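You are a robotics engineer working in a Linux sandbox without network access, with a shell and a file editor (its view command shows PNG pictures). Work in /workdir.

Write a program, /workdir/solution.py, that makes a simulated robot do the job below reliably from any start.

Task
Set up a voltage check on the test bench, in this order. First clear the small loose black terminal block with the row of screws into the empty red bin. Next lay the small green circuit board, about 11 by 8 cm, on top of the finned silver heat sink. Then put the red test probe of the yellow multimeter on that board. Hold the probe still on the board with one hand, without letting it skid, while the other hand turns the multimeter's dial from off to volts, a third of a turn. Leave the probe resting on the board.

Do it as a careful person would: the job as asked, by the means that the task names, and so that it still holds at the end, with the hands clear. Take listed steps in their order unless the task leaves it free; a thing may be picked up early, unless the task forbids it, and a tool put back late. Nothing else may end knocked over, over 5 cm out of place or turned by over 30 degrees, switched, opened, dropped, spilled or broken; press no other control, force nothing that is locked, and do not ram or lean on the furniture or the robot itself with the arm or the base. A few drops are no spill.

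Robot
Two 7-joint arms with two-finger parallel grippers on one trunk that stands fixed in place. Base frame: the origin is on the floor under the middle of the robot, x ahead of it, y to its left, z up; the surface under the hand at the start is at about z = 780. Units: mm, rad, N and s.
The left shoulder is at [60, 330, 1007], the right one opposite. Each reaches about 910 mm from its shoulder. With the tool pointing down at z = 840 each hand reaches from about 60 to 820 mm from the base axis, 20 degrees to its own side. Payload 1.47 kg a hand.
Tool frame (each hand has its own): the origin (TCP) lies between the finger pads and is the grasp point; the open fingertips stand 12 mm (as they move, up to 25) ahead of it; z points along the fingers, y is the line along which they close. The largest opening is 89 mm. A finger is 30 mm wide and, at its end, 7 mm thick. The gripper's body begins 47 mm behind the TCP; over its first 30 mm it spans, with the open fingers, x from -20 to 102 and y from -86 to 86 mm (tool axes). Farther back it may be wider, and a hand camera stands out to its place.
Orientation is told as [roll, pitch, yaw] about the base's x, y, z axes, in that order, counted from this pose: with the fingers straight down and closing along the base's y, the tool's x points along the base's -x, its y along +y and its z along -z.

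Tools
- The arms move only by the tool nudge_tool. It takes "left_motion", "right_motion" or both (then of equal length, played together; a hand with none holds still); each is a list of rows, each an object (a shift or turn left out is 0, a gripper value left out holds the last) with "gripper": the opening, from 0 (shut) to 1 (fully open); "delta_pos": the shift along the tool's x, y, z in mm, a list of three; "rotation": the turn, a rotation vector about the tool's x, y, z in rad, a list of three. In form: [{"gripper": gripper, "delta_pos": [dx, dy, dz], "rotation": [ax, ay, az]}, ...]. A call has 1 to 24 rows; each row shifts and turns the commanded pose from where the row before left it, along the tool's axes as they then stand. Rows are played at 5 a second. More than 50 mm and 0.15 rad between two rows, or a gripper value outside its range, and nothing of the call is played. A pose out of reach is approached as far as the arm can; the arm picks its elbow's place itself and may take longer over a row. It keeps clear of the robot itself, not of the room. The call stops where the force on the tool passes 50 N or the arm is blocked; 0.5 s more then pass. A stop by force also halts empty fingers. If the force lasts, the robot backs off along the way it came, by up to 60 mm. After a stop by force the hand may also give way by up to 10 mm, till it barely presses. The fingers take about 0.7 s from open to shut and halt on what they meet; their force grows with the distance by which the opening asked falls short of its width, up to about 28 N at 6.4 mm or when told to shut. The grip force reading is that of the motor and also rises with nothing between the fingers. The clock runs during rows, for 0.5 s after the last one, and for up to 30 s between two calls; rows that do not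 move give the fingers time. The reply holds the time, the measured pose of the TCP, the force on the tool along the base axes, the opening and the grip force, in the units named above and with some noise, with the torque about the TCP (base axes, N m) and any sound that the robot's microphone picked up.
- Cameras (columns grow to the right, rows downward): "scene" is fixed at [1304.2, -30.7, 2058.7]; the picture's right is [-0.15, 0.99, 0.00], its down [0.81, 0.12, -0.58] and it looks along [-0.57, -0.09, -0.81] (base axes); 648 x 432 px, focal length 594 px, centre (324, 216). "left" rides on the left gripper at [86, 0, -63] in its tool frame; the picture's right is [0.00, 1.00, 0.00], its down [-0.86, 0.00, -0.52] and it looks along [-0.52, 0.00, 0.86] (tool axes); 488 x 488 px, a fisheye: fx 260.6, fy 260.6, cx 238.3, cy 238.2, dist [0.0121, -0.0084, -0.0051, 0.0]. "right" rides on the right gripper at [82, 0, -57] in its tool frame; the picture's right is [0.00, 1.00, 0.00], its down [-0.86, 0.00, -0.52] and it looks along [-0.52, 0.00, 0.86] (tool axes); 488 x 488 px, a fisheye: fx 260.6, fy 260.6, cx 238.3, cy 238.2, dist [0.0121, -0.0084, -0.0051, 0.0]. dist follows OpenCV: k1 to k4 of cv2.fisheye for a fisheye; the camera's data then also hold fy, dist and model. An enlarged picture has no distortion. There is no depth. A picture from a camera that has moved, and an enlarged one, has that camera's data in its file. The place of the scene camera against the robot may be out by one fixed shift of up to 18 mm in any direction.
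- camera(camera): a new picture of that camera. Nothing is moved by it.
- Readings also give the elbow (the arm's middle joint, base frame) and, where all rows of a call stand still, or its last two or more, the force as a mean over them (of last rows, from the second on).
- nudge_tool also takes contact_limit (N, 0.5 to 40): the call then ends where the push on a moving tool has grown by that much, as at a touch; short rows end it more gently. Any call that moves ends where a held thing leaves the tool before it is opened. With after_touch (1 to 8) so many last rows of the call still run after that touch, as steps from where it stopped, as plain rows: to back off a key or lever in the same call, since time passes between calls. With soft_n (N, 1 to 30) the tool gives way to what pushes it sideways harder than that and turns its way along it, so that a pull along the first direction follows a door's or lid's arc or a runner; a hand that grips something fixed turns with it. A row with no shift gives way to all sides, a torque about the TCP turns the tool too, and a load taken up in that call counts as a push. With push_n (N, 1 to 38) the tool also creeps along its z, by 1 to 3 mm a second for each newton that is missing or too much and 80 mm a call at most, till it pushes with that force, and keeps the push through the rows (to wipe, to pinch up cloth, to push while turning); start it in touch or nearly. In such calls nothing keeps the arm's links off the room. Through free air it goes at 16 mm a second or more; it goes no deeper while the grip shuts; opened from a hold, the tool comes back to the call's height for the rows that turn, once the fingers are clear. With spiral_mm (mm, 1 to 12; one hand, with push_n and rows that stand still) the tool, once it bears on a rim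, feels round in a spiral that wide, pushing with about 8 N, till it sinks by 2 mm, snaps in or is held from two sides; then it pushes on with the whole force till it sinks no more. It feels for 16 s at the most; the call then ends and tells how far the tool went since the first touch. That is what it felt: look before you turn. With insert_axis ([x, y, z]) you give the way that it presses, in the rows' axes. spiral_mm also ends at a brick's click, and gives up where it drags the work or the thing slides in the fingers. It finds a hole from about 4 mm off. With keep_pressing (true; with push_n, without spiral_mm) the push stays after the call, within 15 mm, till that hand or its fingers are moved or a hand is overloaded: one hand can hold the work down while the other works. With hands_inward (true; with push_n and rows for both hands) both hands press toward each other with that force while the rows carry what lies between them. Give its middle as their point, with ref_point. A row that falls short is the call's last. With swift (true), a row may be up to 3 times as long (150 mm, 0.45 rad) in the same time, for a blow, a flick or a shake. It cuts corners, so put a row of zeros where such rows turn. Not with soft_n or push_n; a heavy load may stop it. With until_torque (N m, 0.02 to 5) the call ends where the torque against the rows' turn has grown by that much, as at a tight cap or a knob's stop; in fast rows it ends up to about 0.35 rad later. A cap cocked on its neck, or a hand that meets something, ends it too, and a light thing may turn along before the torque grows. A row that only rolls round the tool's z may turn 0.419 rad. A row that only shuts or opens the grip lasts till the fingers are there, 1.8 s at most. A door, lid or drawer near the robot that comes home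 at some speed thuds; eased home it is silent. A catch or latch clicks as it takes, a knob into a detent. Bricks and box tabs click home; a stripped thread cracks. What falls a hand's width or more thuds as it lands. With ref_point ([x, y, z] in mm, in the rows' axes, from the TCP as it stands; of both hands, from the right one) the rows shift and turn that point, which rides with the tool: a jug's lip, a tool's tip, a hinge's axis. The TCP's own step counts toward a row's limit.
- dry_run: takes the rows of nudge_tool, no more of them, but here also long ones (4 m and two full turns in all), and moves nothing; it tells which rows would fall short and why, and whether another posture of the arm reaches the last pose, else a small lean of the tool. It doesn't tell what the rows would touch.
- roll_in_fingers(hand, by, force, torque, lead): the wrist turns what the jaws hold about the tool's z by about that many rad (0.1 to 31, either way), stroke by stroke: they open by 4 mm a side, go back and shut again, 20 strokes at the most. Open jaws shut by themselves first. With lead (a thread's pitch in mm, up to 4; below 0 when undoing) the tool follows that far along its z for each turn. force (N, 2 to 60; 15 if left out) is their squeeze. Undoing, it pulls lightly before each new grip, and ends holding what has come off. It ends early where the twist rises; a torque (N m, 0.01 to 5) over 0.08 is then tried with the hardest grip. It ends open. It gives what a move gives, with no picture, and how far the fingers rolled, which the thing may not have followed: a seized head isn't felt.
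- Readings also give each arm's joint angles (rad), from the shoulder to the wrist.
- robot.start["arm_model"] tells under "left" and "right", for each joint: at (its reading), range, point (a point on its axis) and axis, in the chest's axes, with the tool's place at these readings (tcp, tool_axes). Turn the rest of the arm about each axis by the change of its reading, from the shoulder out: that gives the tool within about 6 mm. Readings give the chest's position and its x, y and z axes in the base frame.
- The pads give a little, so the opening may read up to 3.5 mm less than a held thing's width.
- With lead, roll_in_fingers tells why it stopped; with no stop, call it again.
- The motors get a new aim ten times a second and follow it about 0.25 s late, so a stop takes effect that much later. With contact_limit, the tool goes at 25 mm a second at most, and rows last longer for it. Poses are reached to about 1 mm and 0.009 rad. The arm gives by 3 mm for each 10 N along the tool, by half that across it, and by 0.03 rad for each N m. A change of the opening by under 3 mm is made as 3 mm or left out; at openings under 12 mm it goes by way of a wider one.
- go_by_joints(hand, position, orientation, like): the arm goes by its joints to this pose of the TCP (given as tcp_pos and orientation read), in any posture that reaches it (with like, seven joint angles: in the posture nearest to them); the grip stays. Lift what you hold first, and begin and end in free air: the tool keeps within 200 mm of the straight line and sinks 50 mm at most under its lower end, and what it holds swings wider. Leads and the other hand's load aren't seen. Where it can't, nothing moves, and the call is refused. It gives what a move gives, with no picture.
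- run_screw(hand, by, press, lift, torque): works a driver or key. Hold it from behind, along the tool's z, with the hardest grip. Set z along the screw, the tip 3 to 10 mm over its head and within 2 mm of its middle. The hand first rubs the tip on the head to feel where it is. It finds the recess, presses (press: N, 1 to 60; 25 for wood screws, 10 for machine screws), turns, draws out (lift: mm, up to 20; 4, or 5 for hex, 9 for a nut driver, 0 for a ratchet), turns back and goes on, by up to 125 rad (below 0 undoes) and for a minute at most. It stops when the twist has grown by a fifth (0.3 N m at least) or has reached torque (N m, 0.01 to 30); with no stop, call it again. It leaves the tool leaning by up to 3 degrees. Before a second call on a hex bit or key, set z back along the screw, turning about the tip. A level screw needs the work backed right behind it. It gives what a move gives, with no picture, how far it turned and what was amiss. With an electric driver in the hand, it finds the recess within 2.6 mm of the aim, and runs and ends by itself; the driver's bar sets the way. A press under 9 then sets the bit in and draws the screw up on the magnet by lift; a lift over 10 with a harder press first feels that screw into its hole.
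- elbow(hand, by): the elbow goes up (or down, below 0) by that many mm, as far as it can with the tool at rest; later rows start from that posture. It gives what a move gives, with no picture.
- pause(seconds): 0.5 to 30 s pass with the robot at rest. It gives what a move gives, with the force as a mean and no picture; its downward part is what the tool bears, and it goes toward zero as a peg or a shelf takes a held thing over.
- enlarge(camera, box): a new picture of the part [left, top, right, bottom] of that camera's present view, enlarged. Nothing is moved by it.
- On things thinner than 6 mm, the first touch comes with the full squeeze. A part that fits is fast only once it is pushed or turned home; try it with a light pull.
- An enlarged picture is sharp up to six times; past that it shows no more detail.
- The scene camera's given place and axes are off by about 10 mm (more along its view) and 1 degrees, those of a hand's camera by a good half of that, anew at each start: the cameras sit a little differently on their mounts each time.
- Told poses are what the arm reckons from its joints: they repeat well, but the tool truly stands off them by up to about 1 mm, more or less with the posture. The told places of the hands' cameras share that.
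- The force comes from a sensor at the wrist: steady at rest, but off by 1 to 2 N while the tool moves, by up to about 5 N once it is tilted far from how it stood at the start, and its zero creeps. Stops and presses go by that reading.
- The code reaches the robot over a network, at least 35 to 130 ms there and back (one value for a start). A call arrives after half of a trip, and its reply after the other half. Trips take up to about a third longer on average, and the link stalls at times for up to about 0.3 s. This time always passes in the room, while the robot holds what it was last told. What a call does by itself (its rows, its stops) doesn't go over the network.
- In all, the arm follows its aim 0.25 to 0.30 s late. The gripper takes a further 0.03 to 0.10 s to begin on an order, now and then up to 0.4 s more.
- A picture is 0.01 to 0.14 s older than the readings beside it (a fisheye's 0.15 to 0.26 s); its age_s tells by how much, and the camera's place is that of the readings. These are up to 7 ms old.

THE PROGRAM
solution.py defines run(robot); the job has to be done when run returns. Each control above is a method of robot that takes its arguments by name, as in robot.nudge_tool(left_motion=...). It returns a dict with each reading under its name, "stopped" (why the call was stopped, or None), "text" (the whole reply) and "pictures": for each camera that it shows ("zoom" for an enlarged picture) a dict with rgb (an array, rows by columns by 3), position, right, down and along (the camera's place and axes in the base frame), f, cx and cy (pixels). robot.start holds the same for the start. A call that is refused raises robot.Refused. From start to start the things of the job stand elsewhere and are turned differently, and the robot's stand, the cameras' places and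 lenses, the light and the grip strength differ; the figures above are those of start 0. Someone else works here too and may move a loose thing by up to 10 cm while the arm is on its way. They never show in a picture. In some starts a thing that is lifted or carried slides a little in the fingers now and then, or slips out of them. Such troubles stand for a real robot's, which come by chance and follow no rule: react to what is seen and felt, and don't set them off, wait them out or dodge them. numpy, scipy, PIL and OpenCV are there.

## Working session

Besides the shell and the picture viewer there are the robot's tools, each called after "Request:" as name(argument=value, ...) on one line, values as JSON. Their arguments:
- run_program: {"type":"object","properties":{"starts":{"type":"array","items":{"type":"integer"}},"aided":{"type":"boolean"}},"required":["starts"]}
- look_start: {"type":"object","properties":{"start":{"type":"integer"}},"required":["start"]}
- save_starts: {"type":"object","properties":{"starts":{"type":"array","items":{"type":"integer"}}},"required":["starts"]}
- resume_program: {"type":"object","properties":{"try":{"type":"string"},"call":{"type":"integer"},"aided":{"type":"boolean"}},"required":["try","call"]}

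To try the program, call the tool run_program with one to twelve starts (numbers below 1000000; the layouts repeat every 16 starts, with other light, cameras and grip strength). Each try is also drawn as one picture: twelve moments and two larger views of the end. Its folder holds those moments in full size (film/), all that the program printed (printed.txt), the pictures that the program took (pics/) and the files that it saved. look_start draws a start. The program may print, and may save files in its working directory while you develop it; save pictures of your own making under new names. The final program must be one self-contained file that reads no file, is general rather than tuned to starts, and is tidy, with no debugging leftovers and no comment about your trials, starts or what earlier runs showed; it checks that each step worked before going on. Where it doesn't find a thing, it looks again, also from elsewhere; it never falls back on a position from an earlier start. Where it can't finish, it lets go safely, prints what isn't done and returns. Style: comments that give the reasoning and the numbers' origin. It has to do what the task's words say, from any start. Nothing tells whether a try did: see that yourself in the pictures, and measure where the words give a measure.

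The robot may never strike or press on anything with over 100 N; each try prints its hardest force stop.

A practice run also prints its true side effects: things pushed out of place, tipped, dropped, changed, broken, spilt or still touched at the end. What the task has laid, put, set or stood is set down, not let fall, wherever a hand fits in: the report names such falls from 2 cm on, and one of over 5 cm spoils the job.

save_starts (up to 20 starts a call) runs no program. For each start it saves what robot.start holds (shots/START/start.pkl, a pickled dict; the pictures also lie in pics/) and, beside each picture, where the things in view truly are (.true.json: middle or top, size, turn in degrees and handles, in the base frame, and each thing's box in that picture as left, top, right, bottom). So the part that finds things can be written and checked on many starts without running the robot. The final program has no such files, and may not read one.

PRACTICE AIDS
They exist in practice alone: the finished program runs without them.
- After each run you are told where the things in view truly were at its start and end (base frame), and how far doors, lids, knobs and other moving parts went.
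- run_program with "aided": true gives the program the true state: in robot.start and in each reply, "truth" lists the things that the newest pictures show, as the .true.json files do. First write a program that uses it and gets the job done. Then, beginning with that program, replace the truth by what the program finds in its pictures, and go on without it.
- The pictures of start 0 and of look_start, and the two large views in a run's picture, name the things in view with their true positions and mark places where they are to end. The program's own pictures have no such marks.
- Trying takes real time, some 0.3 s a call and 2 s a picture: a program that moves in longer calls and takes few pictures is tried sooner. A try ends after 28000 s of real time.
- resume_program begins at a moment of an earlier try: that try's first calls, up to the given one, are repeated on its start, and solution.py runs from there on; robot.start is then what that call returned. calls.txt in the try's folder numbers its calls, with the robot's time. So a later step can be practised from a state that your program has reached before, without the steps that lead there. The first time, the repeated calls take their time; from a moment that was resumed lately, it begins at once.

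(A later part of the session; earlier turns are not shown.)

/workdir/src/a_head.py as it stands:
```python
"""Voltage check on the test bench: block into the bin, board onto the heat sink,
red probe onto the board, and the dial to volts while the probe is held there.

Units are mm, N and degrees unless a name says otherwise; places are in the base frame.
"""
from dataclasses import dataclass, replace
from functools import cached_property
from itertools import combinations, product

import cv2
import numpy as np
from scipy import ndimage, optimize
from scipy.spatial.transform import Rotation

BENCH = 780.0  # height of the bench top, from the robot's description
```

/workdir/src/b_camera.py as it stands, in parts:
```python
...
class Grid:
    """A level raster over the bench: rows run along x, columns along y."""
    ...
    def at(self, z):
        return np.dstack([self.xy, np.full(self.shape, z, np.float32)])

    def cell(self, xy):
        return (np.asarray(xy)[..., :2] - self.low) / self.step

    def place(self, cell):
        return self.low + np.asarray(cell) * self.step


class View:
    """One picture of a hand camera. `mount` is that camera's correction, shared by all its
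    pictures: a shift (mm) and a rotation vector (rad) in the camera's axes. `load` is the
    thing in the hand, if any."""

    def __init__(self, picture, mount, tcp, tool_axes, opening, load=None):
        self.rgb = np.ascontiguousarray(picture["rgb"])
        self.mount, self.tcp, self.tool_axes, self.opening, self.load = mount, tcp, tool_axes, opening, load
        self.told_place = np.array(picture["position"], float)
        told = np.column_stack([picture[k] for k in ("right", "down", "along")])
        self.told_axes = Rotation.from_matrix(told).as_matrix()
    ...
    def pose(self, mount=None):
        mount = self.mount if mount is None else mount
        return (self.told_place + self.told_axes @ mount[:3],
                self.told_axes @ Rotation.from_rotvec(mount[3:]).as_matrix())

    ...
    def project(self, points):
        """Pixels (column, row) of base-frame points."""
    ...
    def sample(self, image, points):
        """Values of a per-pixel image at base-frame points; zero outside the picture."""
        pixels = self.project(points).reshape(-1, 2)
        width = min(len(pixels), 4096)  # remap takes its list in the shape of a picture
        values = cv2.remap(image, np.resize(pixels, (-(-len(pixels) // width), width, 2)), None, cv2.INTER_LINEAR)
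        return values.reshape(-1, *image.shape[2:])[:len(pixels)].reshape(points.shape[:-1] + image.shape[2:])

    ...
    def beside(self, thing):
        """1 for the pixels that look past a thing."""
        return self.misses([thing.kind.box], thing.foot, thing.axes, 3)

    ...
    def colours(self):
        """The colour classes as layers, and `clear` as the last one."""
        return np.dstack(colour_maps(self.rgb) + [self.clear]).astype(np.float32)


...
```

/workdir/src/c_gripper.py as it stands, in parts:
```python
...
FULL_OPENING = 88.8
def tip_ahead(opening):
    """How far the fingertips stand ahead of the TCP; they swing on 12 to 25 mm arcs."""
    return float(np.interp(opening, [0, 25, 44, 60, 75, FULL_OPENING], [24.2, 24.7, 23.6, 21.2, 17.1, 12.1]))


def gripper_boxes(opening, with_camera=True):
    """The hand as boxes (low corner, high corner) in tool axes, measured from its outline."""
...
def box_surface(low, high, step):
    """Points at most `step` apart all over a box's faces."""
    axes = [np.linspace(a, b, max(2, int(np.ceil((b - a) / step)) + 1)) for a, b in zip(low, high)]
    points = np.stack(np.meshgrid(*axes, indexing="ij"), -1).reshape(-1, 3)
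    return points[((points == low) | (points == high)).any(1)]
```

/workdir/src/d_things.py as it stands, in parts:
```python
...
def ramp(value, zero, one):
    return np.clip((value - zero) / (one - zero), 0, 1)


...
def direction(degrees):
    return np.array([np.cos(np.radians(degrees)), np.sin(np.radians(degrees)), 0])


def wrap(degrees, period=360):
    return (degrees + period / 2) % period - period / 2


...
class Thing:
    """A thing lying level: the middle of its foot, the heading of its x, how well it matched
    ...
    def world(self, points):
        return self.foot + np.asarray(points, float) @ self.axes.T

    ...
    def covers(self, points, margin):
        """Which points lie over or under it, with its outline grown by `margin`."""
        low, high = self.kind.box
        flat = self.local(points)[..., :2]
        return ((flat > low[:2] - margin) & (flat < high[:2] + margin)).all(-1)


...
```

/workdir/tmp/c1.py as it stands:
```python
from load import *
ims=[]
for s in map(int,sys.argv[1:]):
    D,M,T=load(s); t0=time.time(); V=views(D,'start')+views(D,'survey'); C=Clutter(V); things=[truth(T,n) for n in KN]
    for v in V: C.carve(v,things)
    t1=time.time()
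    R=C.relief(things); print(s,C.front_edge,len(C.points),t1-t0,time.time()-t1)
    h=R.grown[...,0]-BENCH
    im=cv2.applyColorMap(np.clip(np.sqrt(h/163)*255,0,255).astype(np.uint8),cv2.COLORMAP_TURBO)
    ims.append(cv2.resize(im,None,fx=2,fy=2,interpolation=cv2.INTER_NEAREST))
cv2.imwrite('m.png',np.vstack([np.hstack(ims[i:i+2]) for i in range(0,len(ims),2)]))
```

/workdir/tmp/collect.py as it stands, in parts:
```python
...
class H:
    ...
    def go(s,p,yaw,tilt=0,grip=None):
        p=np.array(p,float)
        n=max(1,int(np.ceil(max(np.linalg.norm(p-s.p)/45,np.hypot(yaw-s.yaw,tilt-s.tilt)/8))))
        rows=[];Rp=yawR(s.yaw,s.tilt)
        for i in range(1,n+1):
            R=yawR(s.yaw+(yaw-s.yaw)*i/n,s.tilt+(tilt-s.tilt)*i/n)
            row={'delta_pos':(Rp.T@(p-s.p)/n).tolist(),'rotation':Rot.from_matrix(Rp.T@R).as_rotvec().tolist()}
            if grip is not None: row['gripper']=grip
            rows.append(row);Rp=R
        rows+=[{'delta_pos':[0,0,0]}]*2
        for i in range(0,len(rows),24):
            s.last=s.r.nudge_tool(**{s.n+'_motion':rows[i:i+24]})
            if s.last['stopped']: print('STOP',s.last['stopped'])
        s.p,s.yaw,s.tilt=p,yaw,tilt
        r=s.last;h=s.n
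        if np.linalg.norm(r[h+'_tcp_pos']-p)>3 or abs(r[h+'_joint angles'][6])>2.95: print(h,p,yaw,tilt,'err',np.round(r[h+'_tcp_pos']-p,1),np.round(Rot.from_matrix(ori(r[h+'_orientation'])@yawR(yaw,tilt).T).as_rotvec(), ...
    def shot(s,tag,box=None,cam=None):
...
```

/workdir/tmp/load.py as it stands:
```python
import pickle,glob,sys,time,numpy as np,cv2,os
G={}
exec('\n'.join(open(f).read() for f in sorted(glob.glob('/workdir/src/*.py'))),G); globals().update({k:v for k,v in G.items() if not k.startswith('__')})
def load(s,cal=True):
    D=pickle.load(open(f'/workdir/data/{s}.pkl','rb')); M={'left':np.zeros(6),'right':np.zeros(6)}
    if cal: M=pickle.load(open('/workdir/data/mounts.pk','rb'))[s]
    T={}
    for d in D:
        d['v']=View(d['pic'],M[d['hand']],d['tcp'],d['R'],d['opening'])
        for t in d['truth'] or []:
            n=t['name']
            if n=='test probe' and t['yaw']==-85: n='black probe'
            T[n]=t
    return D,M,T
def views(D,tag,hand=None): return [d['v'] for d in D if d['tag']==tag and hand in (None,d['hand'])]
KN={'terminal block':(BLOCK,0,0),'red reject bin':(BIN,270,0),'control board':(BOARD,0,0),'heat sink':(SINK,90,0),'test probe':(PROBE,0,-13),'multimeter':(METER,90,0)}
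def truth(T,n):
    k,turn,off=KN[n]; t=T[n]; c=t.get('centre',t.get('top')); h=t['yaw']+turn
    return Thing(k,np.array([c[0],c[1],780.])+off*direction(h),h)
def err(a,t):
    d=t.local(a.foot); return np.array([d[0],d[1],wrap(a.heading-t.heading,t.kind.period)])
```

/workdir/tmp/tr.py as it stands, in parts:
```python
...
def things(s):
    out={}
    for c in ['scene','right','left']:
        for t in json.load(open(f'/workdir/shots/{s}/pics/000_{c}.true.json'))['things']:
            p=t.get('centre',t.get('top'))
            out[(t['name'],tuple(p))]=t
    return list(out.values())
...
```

View /workdir/tmp/m.png

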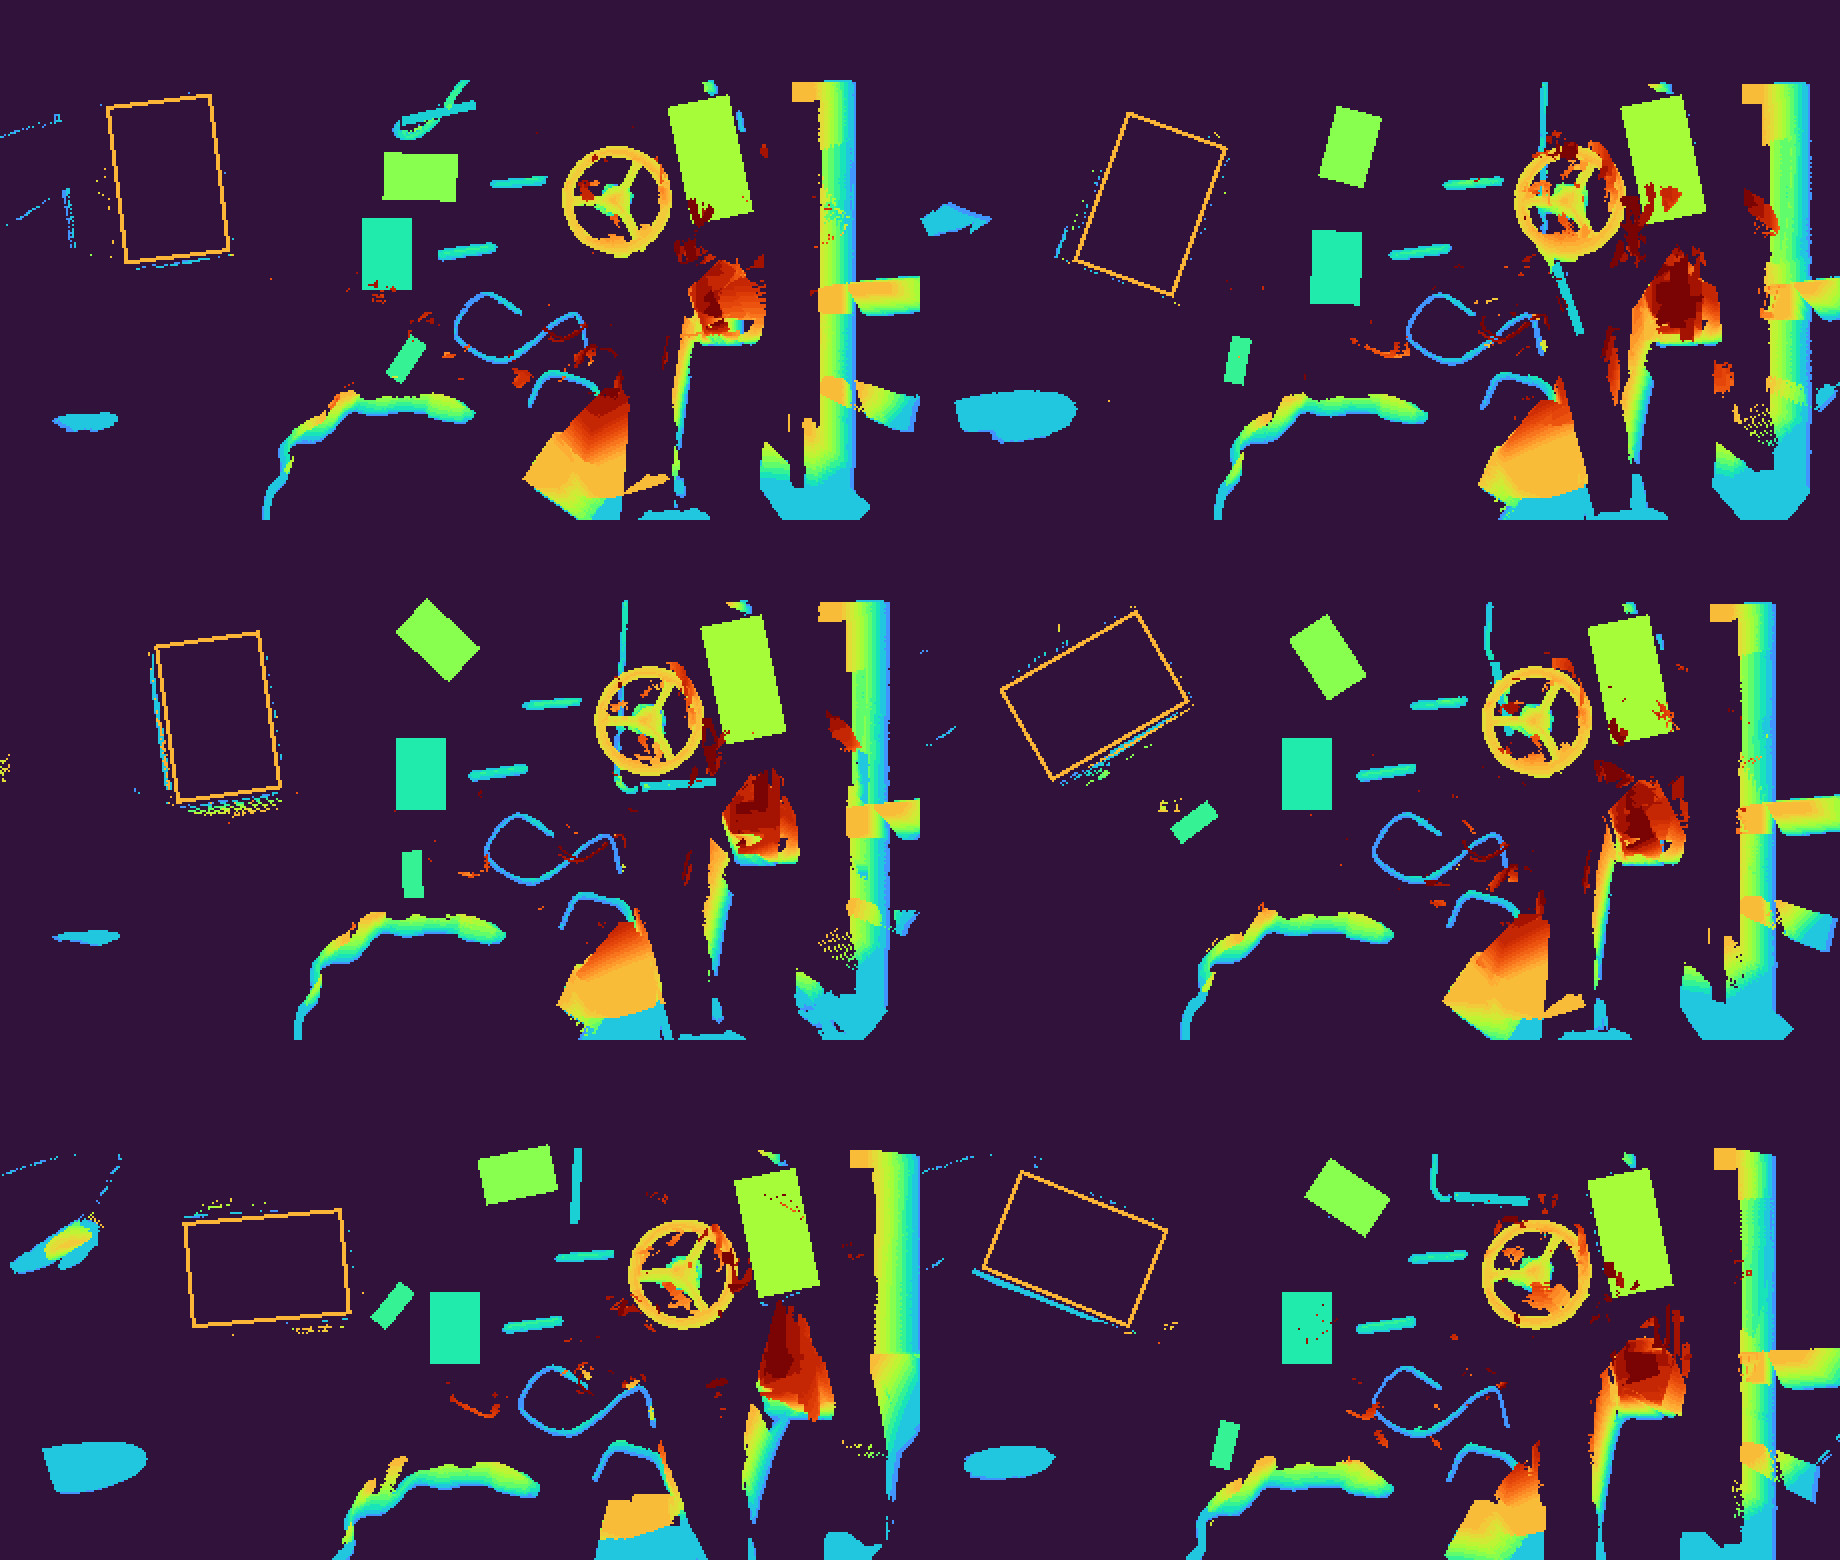

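```bash
cd /workdir && cat > src/e_clutter.py <<'E'


# ----------------------------------------------------------------------------- what is in the way

AREA = Grid((270, -840), (990, 510), 3)  # all that the hands can reach, and a hand's width more
BIN_WALL, BIN_FLOOR = 6.0, 4.0


class Clutter:
    """What else stands on the bench, found by carving a lattice of points: where a picture
    shows bare bench, the whole ray to it is empty. A point that was never cleared is solid
    once enough pictures showed something there that no known thing accounts for."""
    LAYER, LAYERS = 6, 25  # up to 150 mm, which the hands stay above when they travel

    def __init__(self, views):
        green = np.max([view.sample(view.colours[..., GREEN] * view.clear, AREA.at(BENCH)) for view in views], 0)
        self.front_edge = AREA.xy[np.argmax(green.mean(1) > 0.3), 0, 0]
        points = np.vstack([AREA.at(BENCH + (k + 0.5) * self.LAYER).reshape(-1, 3) for k in range(self.LAYERS)])
        self.points = points[points[:, 0] > self.front_edge]
        self.sightings = np.zeros(len(self.points), np.int8)

    def carve(self, view, things):
        # One pixel of margin, and near rays only, so that small camera errors don't eat thin things.
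        bare, red = (cv2.erode(view.colours[..., colour] * view.clear, np.ones((3, 3))) for colour in (GREEN, RED))
        strange = np.prod([view.beside(thing) for thing in things] + [view.clear, 1 - view.colours[..., GREEN]], axis=0)
        eye = view.pose()[0]
        near = np.flatnonzero(np.linalg.norm(self.points - eye.astype(np.float32), axis=1) < 560)
        points = self.points[near]
        bare, red, strange = view.sample(np.dstack([bare, red, strange]), points).T > 0.8
        # A ray that passes the bench's front edge shows the floor, which is nothing strange.
        landing = eye[0] + (points[:, 0] - eye[0]) * (eye[2] - BENCH) / np.maximum(eye[2] - points[:, 2], 1)
        self.sightings[near] += strange & (landing > self.front_edge + 10)
        empty = near[bare | (red & (points[:, 2] > BENCH + BIN.size[2]))]  # no red thing tops the bin
        self.points, self.sightings = np.delete(self.points, empty, 0), np.delete(self.sightings, empty)

    def relief(self, things):
        """The heights of all that is solid, with these known things put in as their boxes."""
        # The higher a point, the likelier it is that rays to unrelated things cross there.
        points = self.points[self.sightings > np.digitize(self.points[:, 2] - BENCH, [12, 70])]
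        solid = np.zeros((*AREA.shape, self.LAYERS), bool)
        solid[(*AREA.cell(points).round().astype(int).T, ((points[:, 2] - BENCH) / self.LAYER).astype(int))] = True
        # Such crossings are specks that hang in the air; real things are large or stand on the bench.
        lumps, _ = ndimage.label(solid)
        real = np.bincount(lumps.ravel()) > 800
        real[lumps[..., 0]] = True
        heights = ((solid & real[lumps]) * np.arange(1, self.LAYERS + 1)).max(-1) * np.float32(self.LAYER)
        for thing in things:
            inside = thing.covers(AREA.at(0), 0)
            if thing.kind is BIN:
                inside &= ~thing.covers(AREA.at(0), -BIN_WALL)
            heights[inside] = np.maximum(heights[inside], thing.top - BENCH)
        return Relief(heights.astype(np.float32))


class Relief:
    """A height map, grown by several margins, that tells how crowded a place is. Since it has
    no overhangs, whatever fits at a place can also go straight up from there."""
    PRICES = {0: 8.0, 3: 3.0, 6: 1.5, 12: 0.7, 21: 0.2}  # margin: cost of cutting well into it

    def __init__(self, heights):
        layers = []
        for margin in self.PRICES:
            size = 2 * round(margin / AREA.step) + 1
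            grown = cv2.dilate(heights, cv2.getStructuringElement(cv2.MORPH_ELLIPSE, (size, size)))
            layers.append(BENCH + grown + margin / 2 * (grown > 12))  # leads give way and need no headroom
        self.grown = np.dstack(layers)

    def depths(self, points):
        """Per margin, how far the deepest of the points lies under the map."""
        cells = np.clip(AREA.cell(points).round().astype(int), 0, np.subtract(AREA.shape, 1))
        return (self.grown[cells[:, 0], cells[:, 1]] - points[:, 2:]).max(0)

    def crowding(self, points):
        return float(ramp(self.depths(points), 0, 15) @ list(self.PRICES.values()))
E
sed -i 's/thing.foot, thing.axes, 3)/thing.foot, thing.axes, 5)/' src/b_camera.py
cd tmp; python3 c1.py 16 19 24 28
```

```text
16 351.0 517115 1.957381010055542 0.06237530708312988
19 354.0 510459 1.8811829090118408 0.06331443786621094
24 351.0 466046 1.886707067489624 0.05765509605407715
28 354.0 513524 1.8732872009277344 0.06284666061401367
```

View /workdir/tmp/m.png

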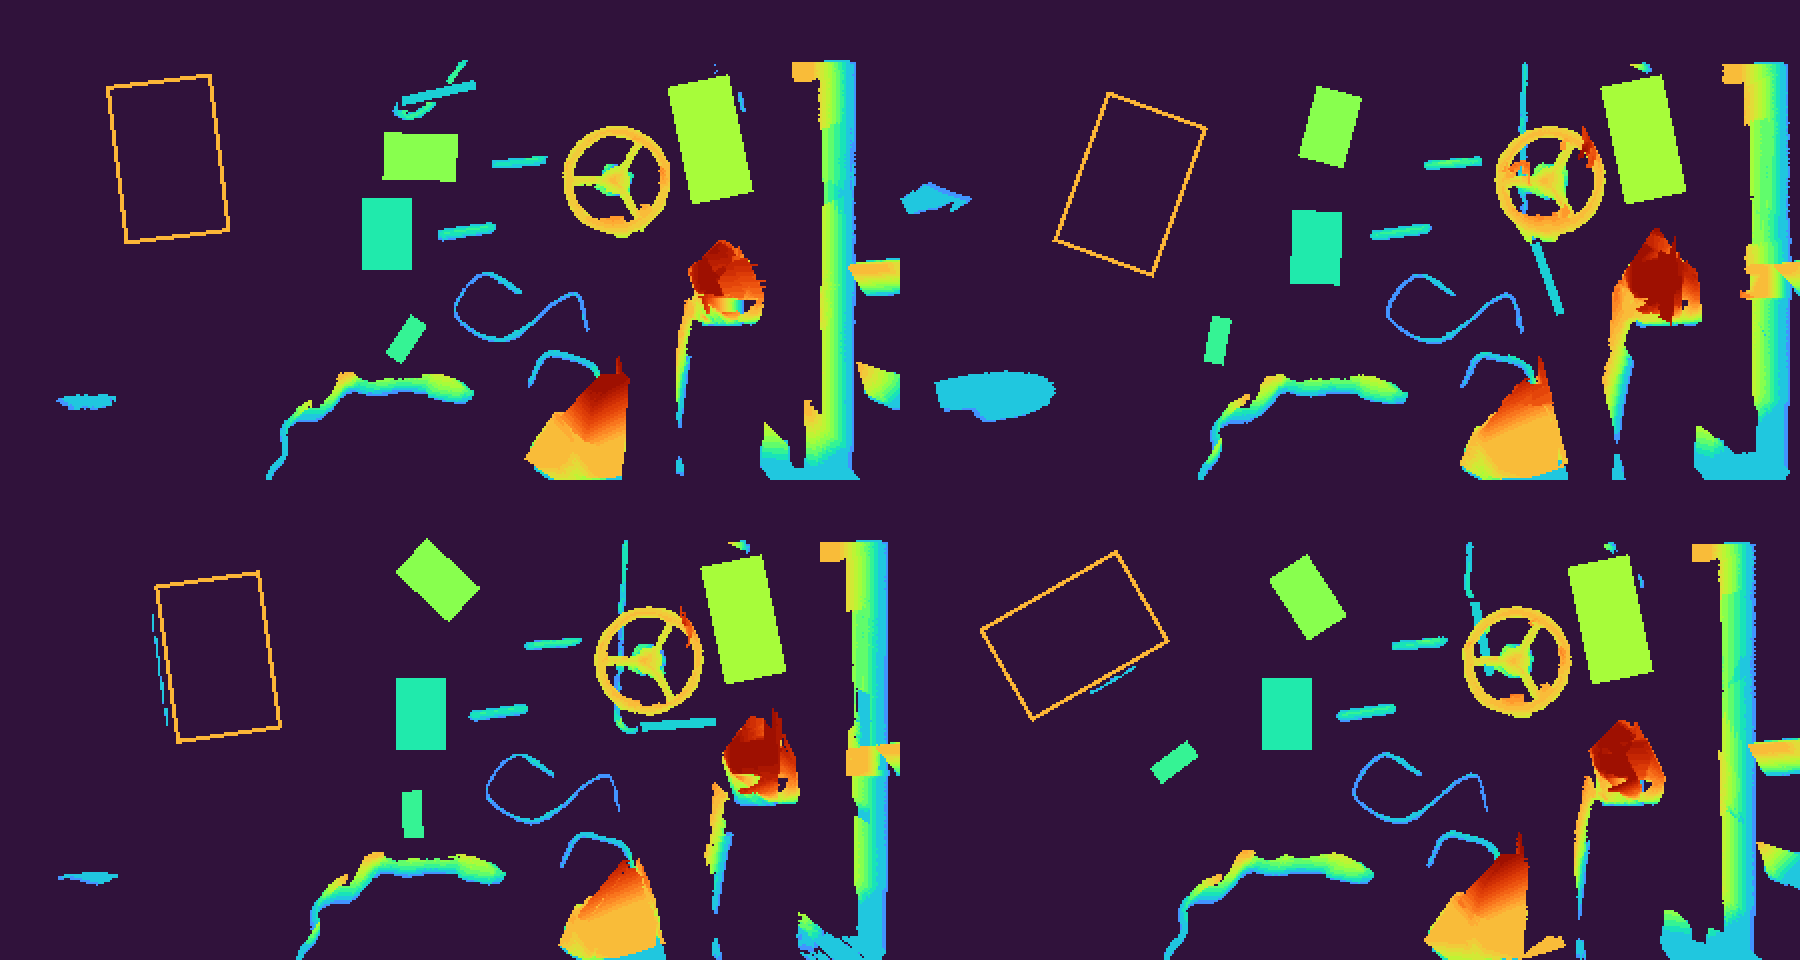

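```bash
cd /workdir && ls runs | head -30; grep -h -o "the force on the tool changed[^\"]\{0,330\}" -r runs/*/printed.txt runs/*/calls.txt | head -2; python3 - <<'E'
import pickle
D=pickle.load(open('data/16.pkl','rb')); print([(d['tag'],d['opening']) for d in D if 'probe' in d['tag']]); z=[d for d in D if 'zoom' in d['tag']][0]['pic']; print({k:v for k,v in z.items() if k!='rgb'})
E
head -c 1500 runs/00*_start0*/calls.txt | head -30; python3 --version
```

```text
002_start0
003_start0
004_start0
005_start14
006_start19
007_start19
007_start31
008_start16
008_start17
008_start18
008_start20
008_start21
008_start22
008_start23
009_start24
009_start25
009_start26
009_start27
009_start28
009_start29
009_start30
the force on the tool changed by as much as was asked; the commanded pose now lies on the row's line, as far along as the tool got {}
the force on the tool changed by as much as was asked; the commanded pose now lies on the row's line, as far along as the tool got
[('test probe', 30.8), ('test probe zoom', 30.8)]
{'position': array([ 809.1, -253.4,  993.8]), 'right': array([-0.5601, -0.8284, -0.0012]), 'down': array([-0.7962,  0.5378,  0.2772]), 'along': array([-0.2289,  0.1563, -0.9608]), 'f': 311.2, 'cx': 244.5, 'cy': 305.2, 'age_s': 0.195}
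==> runs/002_start0/calls.txt <==
1 2.4 s nudge_tool
2 2.4 s camera
3 2.5 s enlarge
4 2.6 s enlarge
5 2.6 s dry_run
6 2.7 s dry_run
7 3.6 s nudge_tool
8 3.7 s enlarge
9 4.7 s nudge_tool
10 6.4 s nudge_tool
11 6.4 s enlarge
12 9.4 s nudge_tool
13 9.4 s enlarge
14 9.5 s enlarge
15 10.6 s pause

==> runs/003_start0/calls.txt <==
1 2.8 s nudge_tool
2 6.9 s nudge_tool
3 7.9 s nudge_tool
4 9.5 s nudge_tool
5 10.2 s nudge_tool
6 12.0 s nudge_tool
7 12.8 s nudge_tool
8 13.8 s nudge_tool
9 14.6 s nudge_tool
10 16.4 s nudge_tool
11 17.2 s nudge_tool
12 18.4 s nudge_tool
Python 3.13.15
```

```bash
cd /workdir && cat >> src/c_gripper.py <<'E'


@cache
def hand_surface(opening):
    """Points on the part of the hand that can meet things on the bench, in tool axes."""
    points = np.vstack([box_surface(low, high, 6 if high[2] > -45 else 10) for low, high in gripper_boxes(opening)])
    return points[points[:, 2] > -190]
E
sed -i 's/from functools import cached_property/from functools import cache, cached_property/' src/a_head.py
cat > src/f_arm.py <<'E'


# ----------------------------------------------------------------------------- moving an arm

UP = np.array([0.0, 0.0, 1.0])
FINGERS_DOWN = np.diag([-1.0, 1.0, -1.0])  # the tool's axes at zero roll, pitch and yaw


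class Setback(Exception):
    """A step went wrong; it may be tried again."""


@dataclass(frozen=True)
class Pose:
    """A pose of the TCP whose closing line is level. `lean` tips the fingers toward the
    side of the camera, which raises the camera and draws the wrist back the other way."""
    place: np.ndarray
    yaw: float
    lean: float = 0.0

    @cached_property
    def axes(self):
        return Rotation.from_euler("ZY", [self.yaw, self.lean], degrees=True).as_matrix() @ FINGERS_DOWN

    def moved(self, shift):
        return replace(self, place=self.place + shift)

    def at_height(self, z):
        return self.moved((z - self.place[2]) * UP)

    def hand(self, opening):
        return self.place + hand_surface(opening) @ self.axes.T


class Arm:
    """One arm with its hand and camera. Each move starts from the measured pose, so errors don't add up."""

    def __init__(self, robot, hand):
        self.robot, self.hand, self.reply = robot, hand, robot.start
        self.side = 1 if hand == "left" else -1
        self.shoulder = np.array([60.0, 330.0 * self.side, 1007.0])
        self.home = Pose(np.array([400.0, 330.0 if hand == "left" else -450.0, 1060.0]), 60 * self.side)
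        self.mount = np.zeros(6)
        self.grip = None  # how it holds its load, while it has one

    def read(self, name):
        return np.array(self.reply[f"{self.hand}_{name}"], float)

    @property
    def axes(self):
        return Rotation.from_euler("xyz", self.read("orientation")).as_matrix() @ FINGERS_DOWN

    @property
    def pose(self):
        yaw, lean, _ = Rotation.from_matrix(self.axes @ FINGERS_DOWN).as_euler("ZYX", degrees=True)
        return Pose(self.read("tcp_pos"), yaw, lean)

    @property
    def opening(self):
        return float(self.read("opening"))

    def bearing(self, pose):
        x, y, _ = pose.place - self.shoulder
        return np.degrees(np.arctan2(y, x))

    def twist(self, pose):
        """The yaw counted outward from the arm's own plane. The last joint allows about 15 to 315."""
        return (self.side * (pose.yaw - self.bearing(pose)) + 15) % 360 - 15

    def yaw_change(self, start, goal):
        """The turn between two poses, the way round that the last joint allows."""
        return self.side * (self.twist(goal) - self.twist(start)) + self.bearing(goal) - self.bearing(start)

    def strain(self, pose):
        """The cost of coming near the arm's limits, endless beyond them. By the arm model the
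        wrist lies 247 mm behind the TCP and 76 mm off its axis, and gets 649 mm from the shoulder."""
        way = pose.place - 247 * pose.axes[:, 2] - self.shoulder
        along = way @ pose.axes[:, 2]
        stretch = np.hypot(np.sqrt(way @ way - along ** 2) - 76, along)
        off_middle = abs(self.twist(pose) - 165)
        return np.inf if stretch > 640 or off_middle > 138 else 1.5 * ramp(stretch, 605, 640) + 0.5 * ramp(off_middle, 115, 138)

    def between(self, start, goal, step, swing=8):
        """Poses on the straight way to `goal`, at most `step` mm and `swing` degrees apart."""
        shift, turn, lean = goal.place - start.place, self.yaw_change(start, goal), goal.lean - start.lean
        count = max(1, int(np.ceil(max(np.linalg.norm(shift) / step, np.hypot(turn, lean) / swing))))
        return [Pose(start.place + t * shift, start.yaw + t * turn, start.lean + t * lean)
                for t in np.arange(1, count + 1) / count]

    def rows(self, goals, step, swing=8):
        rows, last, axes = [], self.pose, self.axes
        for goal in goals:
            for pose in self.between(last, goal, step, swing):
                rows.append({"delta_pos": ((pose.place - last.place) @ axes).tolist(),
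                             "rotation": Rotation.from_matrix(axes.T @ pose.axes).as_rotvec().tolist()})
                last, axes = pose, pose.axes
        return rows

    def play(self, rows, **options):
        """Plays rows in calls of 24; tells why it stopped, if it did."""
        for first in range(0, len(rows), 24):
            self.reply = self.robot.nudge_tool(**{f"{self.hand}_motion": rows[first:first + 24]}, **options)
            if self.reply["stopped"]:
                return self.reply["stopped"]
        return None

    def can_reach(self, *goals):
        reply = self.robot.dry_run(**{f"{self.hand}_motion": self.rows(goals, 250, 60)[:24]})
        return "fall short" not in reply["text"]

    def go(self, *goals, opening=None, step=45):
        """Moves through free air; a last still row lets the lagging arm settle."""
        rows = self.rows(goals, step) + [STILL]
        if opening is not None:
            rows[0]["gripper"] = opening / FULL_OPENING
        stopped = self.play(rows)
        if not stopped and np.linalg.norm(self.pose.place - goals[-1].place) > 2.5:
            stopped = self.play(self.rows(goals[-1:], step) + [STILL])
        if stopped or np.linalg.norm(self.pose.place - goals[-1].place) > 8:
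            raise Setback(f"the {self.hand} arm didn't get where it should ({stopped or 'out of reach'})")

    def feel(self, goal, step):
        """Moves slowly, till 4 N (twice the moving sensor's error) are met; tells whether they were."""
        return bool(self.play(self.rows([goal], step), contact_limit=4))

    def set_fingers(self, opening):
        self.play([{"gripper": opening / FULL_OPENING}, STILL, STILL])

    def unfold(self):
        """Takes the arm home in the posture that `twist` assumes: elbow out, last joint mid-range."""
        try:
            self.reply = self.robot.go_by_joints(hand=self.hand, position=self.home.place.tolist(),
                                                 orientation=[0, 0, np.radians(self.home.yaw)],
                                                 like=[1.5, -0.7, -0.9, 2.1, -0.55, 1.4, -1.7])
        except self.robot.Refused:
            self.go(self.home)

    def view(self, picture):
        return View(picture, self.mount, self.pose.place, self.axes, self.opening, self.grip and self.grip.load(self.pose))

    def look(self):
        return self.view(self.robot.camera(camera=self.hand)["pictures"][self.hand])

    def look_closely(self, view, point):
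        """An enlarged picture around a point of `view`: 100 px of it, as it is sharp up to six times."""
        column, row = np.clip(view.project(point), 50, min(view.rgb.shape[:2]) - 50).astype(int).tolist()
        box = [column - 50, row - 50, column + 50, row + 50]
        return self.view(self.robot.enlarge(camera=self.hand, box=box)["pictures"]["zoom"])


STILL = {"delta_pos": [0, 0, 0]}
E
cat > src/g_plan.py <<'E'


# ----------------------------------------------------------------------------- choosing grips and places

@dataclass(frozen=True)
class Grip:
    """A way to hold a kind of thing: the hand's yaw against its heading, the hand's lean, how
    far from its middle the pads sit, and by how much the jaws open beyond its width."""
    kind: Kind
    turn: float
    lean: float = 0.0
    shift: float = 0.0
    spare: float = 22.0

    @property
    def width(self):
        return self.kind.size[0 if self.turn % 180 else 1]

    @property
    def opening(self):
        return min(FULL_OPENING, self.width + self.spare)

    @property
    def price(self):
        """Upright, central grips with room to spare hold best."""
        return (abs(self.lean) / 25 + abs(self.shift) / 35 + (22 - self.opening + self.width) / 15)

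    @cached_property
    def offset(self):
        """The TCP in the thing's frame. The shut fingers' lowest corner stays above its foot
        by 4 mm, or by less on a thin thing, whose widest part the pads have to reach past."""
        sine, cosine, tip = np.sin(np.radians(self.lean)), np.cos(np.radians(self.lean)), tip_ahead(self.width)
        height = min(4, self.kind.size[2] / 5) + tip * cosine + 15 * abs(sine)
        return (self.shift + (tip - 8) * sine) * direction(self.turn) + height * UP

    def pose(self, thing):
        return Pose(thing.world(self.offset), thing.heading + self.turn, self.lean)

    def load(self, pose):
        """Where the thing is while the hand holds it at `pose`."""
        thing = Thing(self.kind, pose.place, pose.yaw - self.turn)
        return replace(thing, foot=thing.world(-self.offset))

    def holds(self, opening):
        """The pads give, so the reading may be 3.5 mm short; a little more for noise."""
        return -5 < opening - self.width < 5


def grips(kind):
    """All grips whose jaws clear the thing by 5 mm a side or more, and whose pads stay on it."""
    for turn, lean, shift, spare in product((0, 90, 180, 270), (-20, -10, 0, 10, 17, 24, 30, 36, 42),
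                                            (0, -12, 12, -24, 24, -34, 34), (22, 13)):
        grip = Grip(kind, turn, lean, shift, spare)
        length = kind.size[1 if turn % 180 else 0]
        if grip.opening - grip.width >= 10 and abs(shift) <= length / 2 - 9:
            yield grip


def outline(thing):
    return thing.world(box_surface(*thing.kind.box, 8))


@dataclass(frozen=True)
class Plan:
    cost: float
    arm: Arm
    grip: Grip
    goal: Thing


def hand_cost(arm, grip, thing, relief):
    """The cost of having the hand around a thing, and of looking at it from above."""
    pose = grip.pose(thing)
    strain = max(arm.strain(pose), arm.strain(pose.moved(90 * UP)))
    return strain if np.isinf(strain) else strain + relief.crowding(pose.hand(grip.opening))


def rank_goals(arm, grip, start, goals, relief):
    """Plans for setting a thing down at each of the priced goals, from the hand's pose `start`."""
    return [Plan(price + hand_cost(arm, grip, goal, relief) + abs(arm.yaw_change(start, grip.pose(goal))) / 250,
                 arm, grip, goal) for price, goal in goals]


def best_plan(arms, thing, goals, relief, spurned=()):
    """The cheapest way to take `thing` and set it down at one of the goals, or None.
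    A goal is a pair of a price and the thing as it would lie there."""
    picks = [(grip.price + hand_cost(arm, grip, thing, relief) + 3 * spurned.count((arm, grip.turn, grip.lean)), arm, grip)
             for arm in arms for grip in grips(thing.kind)]
    goals = [(price + relief.crowding(outline(goal) + 12 * UP), goal) for price, goal in goals]
    goals = sorted(goals, key=lambda pair: pair[0])[:200]
    plans = []
    for cost, arm, grip in sorted(picks, key=lambda pick: pick[0])[:40]:
        if cost >= min((plan.cost for plan in plans), default=np.inf):
            break
        start = grip.pose(thing)
        cheapest = sorted(rank_goals(arm, grip, start, goals, relief), key=lambda plan: plan.cost)[:3]
        plans += [replace(plan, cost=cost + plan.cost) for plan in cheapest]
    for plan in sorted(plans, key=lambda plan: plan.cost)[:10]:
        start, end = plan.grip.pose(thing), plan.grip.pose(plan.goal)
        way = start.moved(90 * UP), start, start.moved(90 * UP), end.moved(90 * UP), end
        if np.isfinite(plan.cost) and plan.arm.can_reach(*way):
            return plan
    return None


def in_bin(things):
    """Places for the block on the bin's floor, the nearer its middle the better."""
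    home = things[BIN]
    return [(np.hypot(x / 2, y) / 40, Thing(BLOCK, home.world((x, y, BIN_FLOOR)), home.heading + turn))
            for x, y, turn in product((-50, -25, 0, 25, 50), (-30, -15, 0, 15, 30), range(0, 360, 30))]


def on_sink(things):
    """Places for the board: centred on the sink, and better along it than across."""
    sink = things[SINK]
    return [(turn % 180 / 45, Thing(BOARD, sink.world((0, 0, SINK.size[2])), sink.heading + turn))
            for turn in range(0, 360, 90)]


def on_board(things):
    """Places for the probe, centred on the board. Its lead comes up over the bench's edge from
    the meter's side; with its rear end pointing there, the lead's pull can't roll or swing it."""
    board = things[BOARD]
    middle = board.world((0, 0, BOARD.size[2]))
    x, y, _ = middle - things[METER].world((-200, -100, 0))
    trailing = np.degrees(np.arctan2(y, x))
    return [(abs(wrap(heading - trailing)) / 200, Thing(PROBE, middle - PROBE.nose / 4 * direction(heading), heading))
            for heading in board.heading + np.arange(0, 360, 15)]


def on_bench(kind, front_edge):
    """Places on the bare bench, well behind its edge, that the right hand reaches upright."""
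    return [(0.0, Thing(kind, np.array([x, y, BENCH]), heading)) for x, y, heading
            in product(np.arange(front_edge + 80, 700, 40), range(-480, 40, 40), range(0, 360, 60))]
E
cat > tmp/p1.py <<'E'
from load import *
class FR:
    start={}
G['Arm'].can_reach=lambda s,*g: True
L,R=Arm(FR,'left'),Arm(FR,'right')
for s in map(int,sys.argv[1:]):
    D,M,T=load(s); V=views(D,'start')+views(D,'survey'); C=Clutter(V); th={KN[n][0]:truth(T,n) for n in KN}
    for v in V: C.carve(v,th.values())
    o=f'{s%16:2d}'; t0=time.time()
    for kind,goals,tag in ((BLOCK,in_bin,'terminal block'),(BOARD,on_sink,'control board'),(PROBE,on_board,'test probe')):
        for v in views(D,tag): C.carve(v,th.values())
        rel=C.relief([t for k,t in th.items() if k is not kind])
        p=best_plan([R,L] if kind is PROBE else [R],th[kind],goals(th),rel,[])
        if not p: o+=' NONE'; continue
        g=p.grip; a=p.arm
        o+=f' | {p.cost:.1f} {a.hand[0]} t{g.turn} l{g.lean} s{g.shift} o{g.opening:.0f} c{hand_cost(a,g,th[kind],rel):.1f}/{hand_cost(a,g,p.goal,rel):.1f} d{a.yaw_change(g.pose(th[kind]),g.pose(p.goal)):.0f}'
        th[kind]=p.goal
    print(o,f'{time.time()-t0:.0f}s')
E
cd tmp; python3 p1.py 16 17 18 19 20 21 22 23 > f1.txt & python3 p1.py 24 25 26 27 28 29 30 31 > f2.txt; wait; cat f1.txt f2.txt
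```

```text
 0 | 0.9 r t0 l17 s0 o52 c0.0/0.0 d-49 | 1.1 r t180 l0 s0 o89 c0.2/0.0 d88 | 8.2 l t0 l36 s12 o36 c5.4/0.2 d-30 1s
 1 | 1.9 r t0 l24 s12 o52 c0.3/0.2 d-8 | 0.9 r t180 l0 s0 o89 c0.2/0.0 d56 | 1.4 r t180 l0 s12 o36 c0.2/0.2 d-150 2s
 2 | 1.3 r t0 l17 s0 o52 c0.3/0.0 d-79 | 1.1 r t180 l0 s0 o89 c0.2/0.0 d90 | 1.0 r t0 l0 s12 o36 c0.2/0.2 d63 2s
 3 | 1.0 r t180 l17 s0 o52 c0.0/0.0 d81 | 0.6 r t180 l0 s0 o89 c0.0/0.0 d-13 | 0.7 l t180 l0 s0 o36 c0.0/0.4 d-80 1s
 4 | 1.2 r t270 l17 s0 o89 c0.0/0.0 d-80 | 0.9 r t180 l0 s0 o89 c0.2/0.0 d-48 | 0.3 r t0 l0 s0 o36 c0.0/0.2 d13 1s
 5 | 0.8 r t180 l10 s0 o52 c0.0/0.2 d48 | 0.9 r t180 l0 s0 o89 c0.2/0.0 d-54 | 0.8 r t0 l0 s0 o36 c0.4/0.2 d48 1s
 6 | 1.0 r t270 l10 s0 o89 c0.3/0.0 d-14 | 1.4 r t0 l10 s0 o89 c0.0/0.0 d88 | 1.0 r t0 l0 s0 o36 c0.2/0.2 d119 1s
 7 | 0.8 r t270 l10 s0 o89 c0.0/0.0 d-50 | 1.0 r t180 l0 s0 o89 c0.2/0.0 d69 | 1.1 l t180 l10 s0 o36 c0.1/0.2 d-100 1s
 8 | 1.0 r t0 l10 s0 o52 c0.2/0.0 d-85 | 0.9 r t180 l0 s0 o89 c0.2/0.0 d47 | 14.4 l t0 l0 s0 o36 c13.4/0.2 d-92 2s
 9 | 1.1 r t180 l17 s0 o52 c0.2/0.0 d44 | 1.1 r t180 l0 s0 o89 c0.2/0.0 d102 | 4.2 l t180 l24 s34 o26 c1.1/0.3 d-60 1s
10 | 1.0 r t180 l17 s0 o52 c0.0/0.0 d-78 | 1.5 r t180 l0 s12 o89 c0.2/0.0 d94 | 0.4 r t0 l0 s0 o36 c0.2/0.2 d-7 2s
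11 | 2.1 r t270 l24 s0 o89 c0.2/0.4 d72 | 0.9 r t0 l0 s0 o89 c0.0/0.0 d-80 | 2.6 r t180 l17 s34 o36 c0.7/0.2 d-6 2s
12 | 0.4 r t180 l0 s0 o52 c0.0/0.2 d53 | 0.9 r t180 l0 s0 o89 c0.2/0.0 d33 | 14.0 r t180 l0 s0 o36 c13.4/0.2 d-69 2s
13 | 1.1 r t270 l17 s0 o89 c0.0/0.0 d-50 | 0.8 r t0 l0 s0 o89 c0.0/0.0 d48 | 0.9 r t180 l0 s0 o36 c0.0/0.2 d-158 1s
14 | 0.6 r t180 l0 s0 o52 c0.2/0.2 d50 | 1.0 r t180 l0 s0 o89 c0.0/0.0 d98 | 0.4 r t0 l0 s0 o36 c0.0/0.2 d39 2s
15 | 1.9 r t270 l24 s0 o89 c0.2/0.4 d-14 | 0.6 r t180 l0 s0 o89 c0.0/0.0 d11 | 0.3 r t0 l0 s0 o36 c0.0/0.2 d0 1s
```

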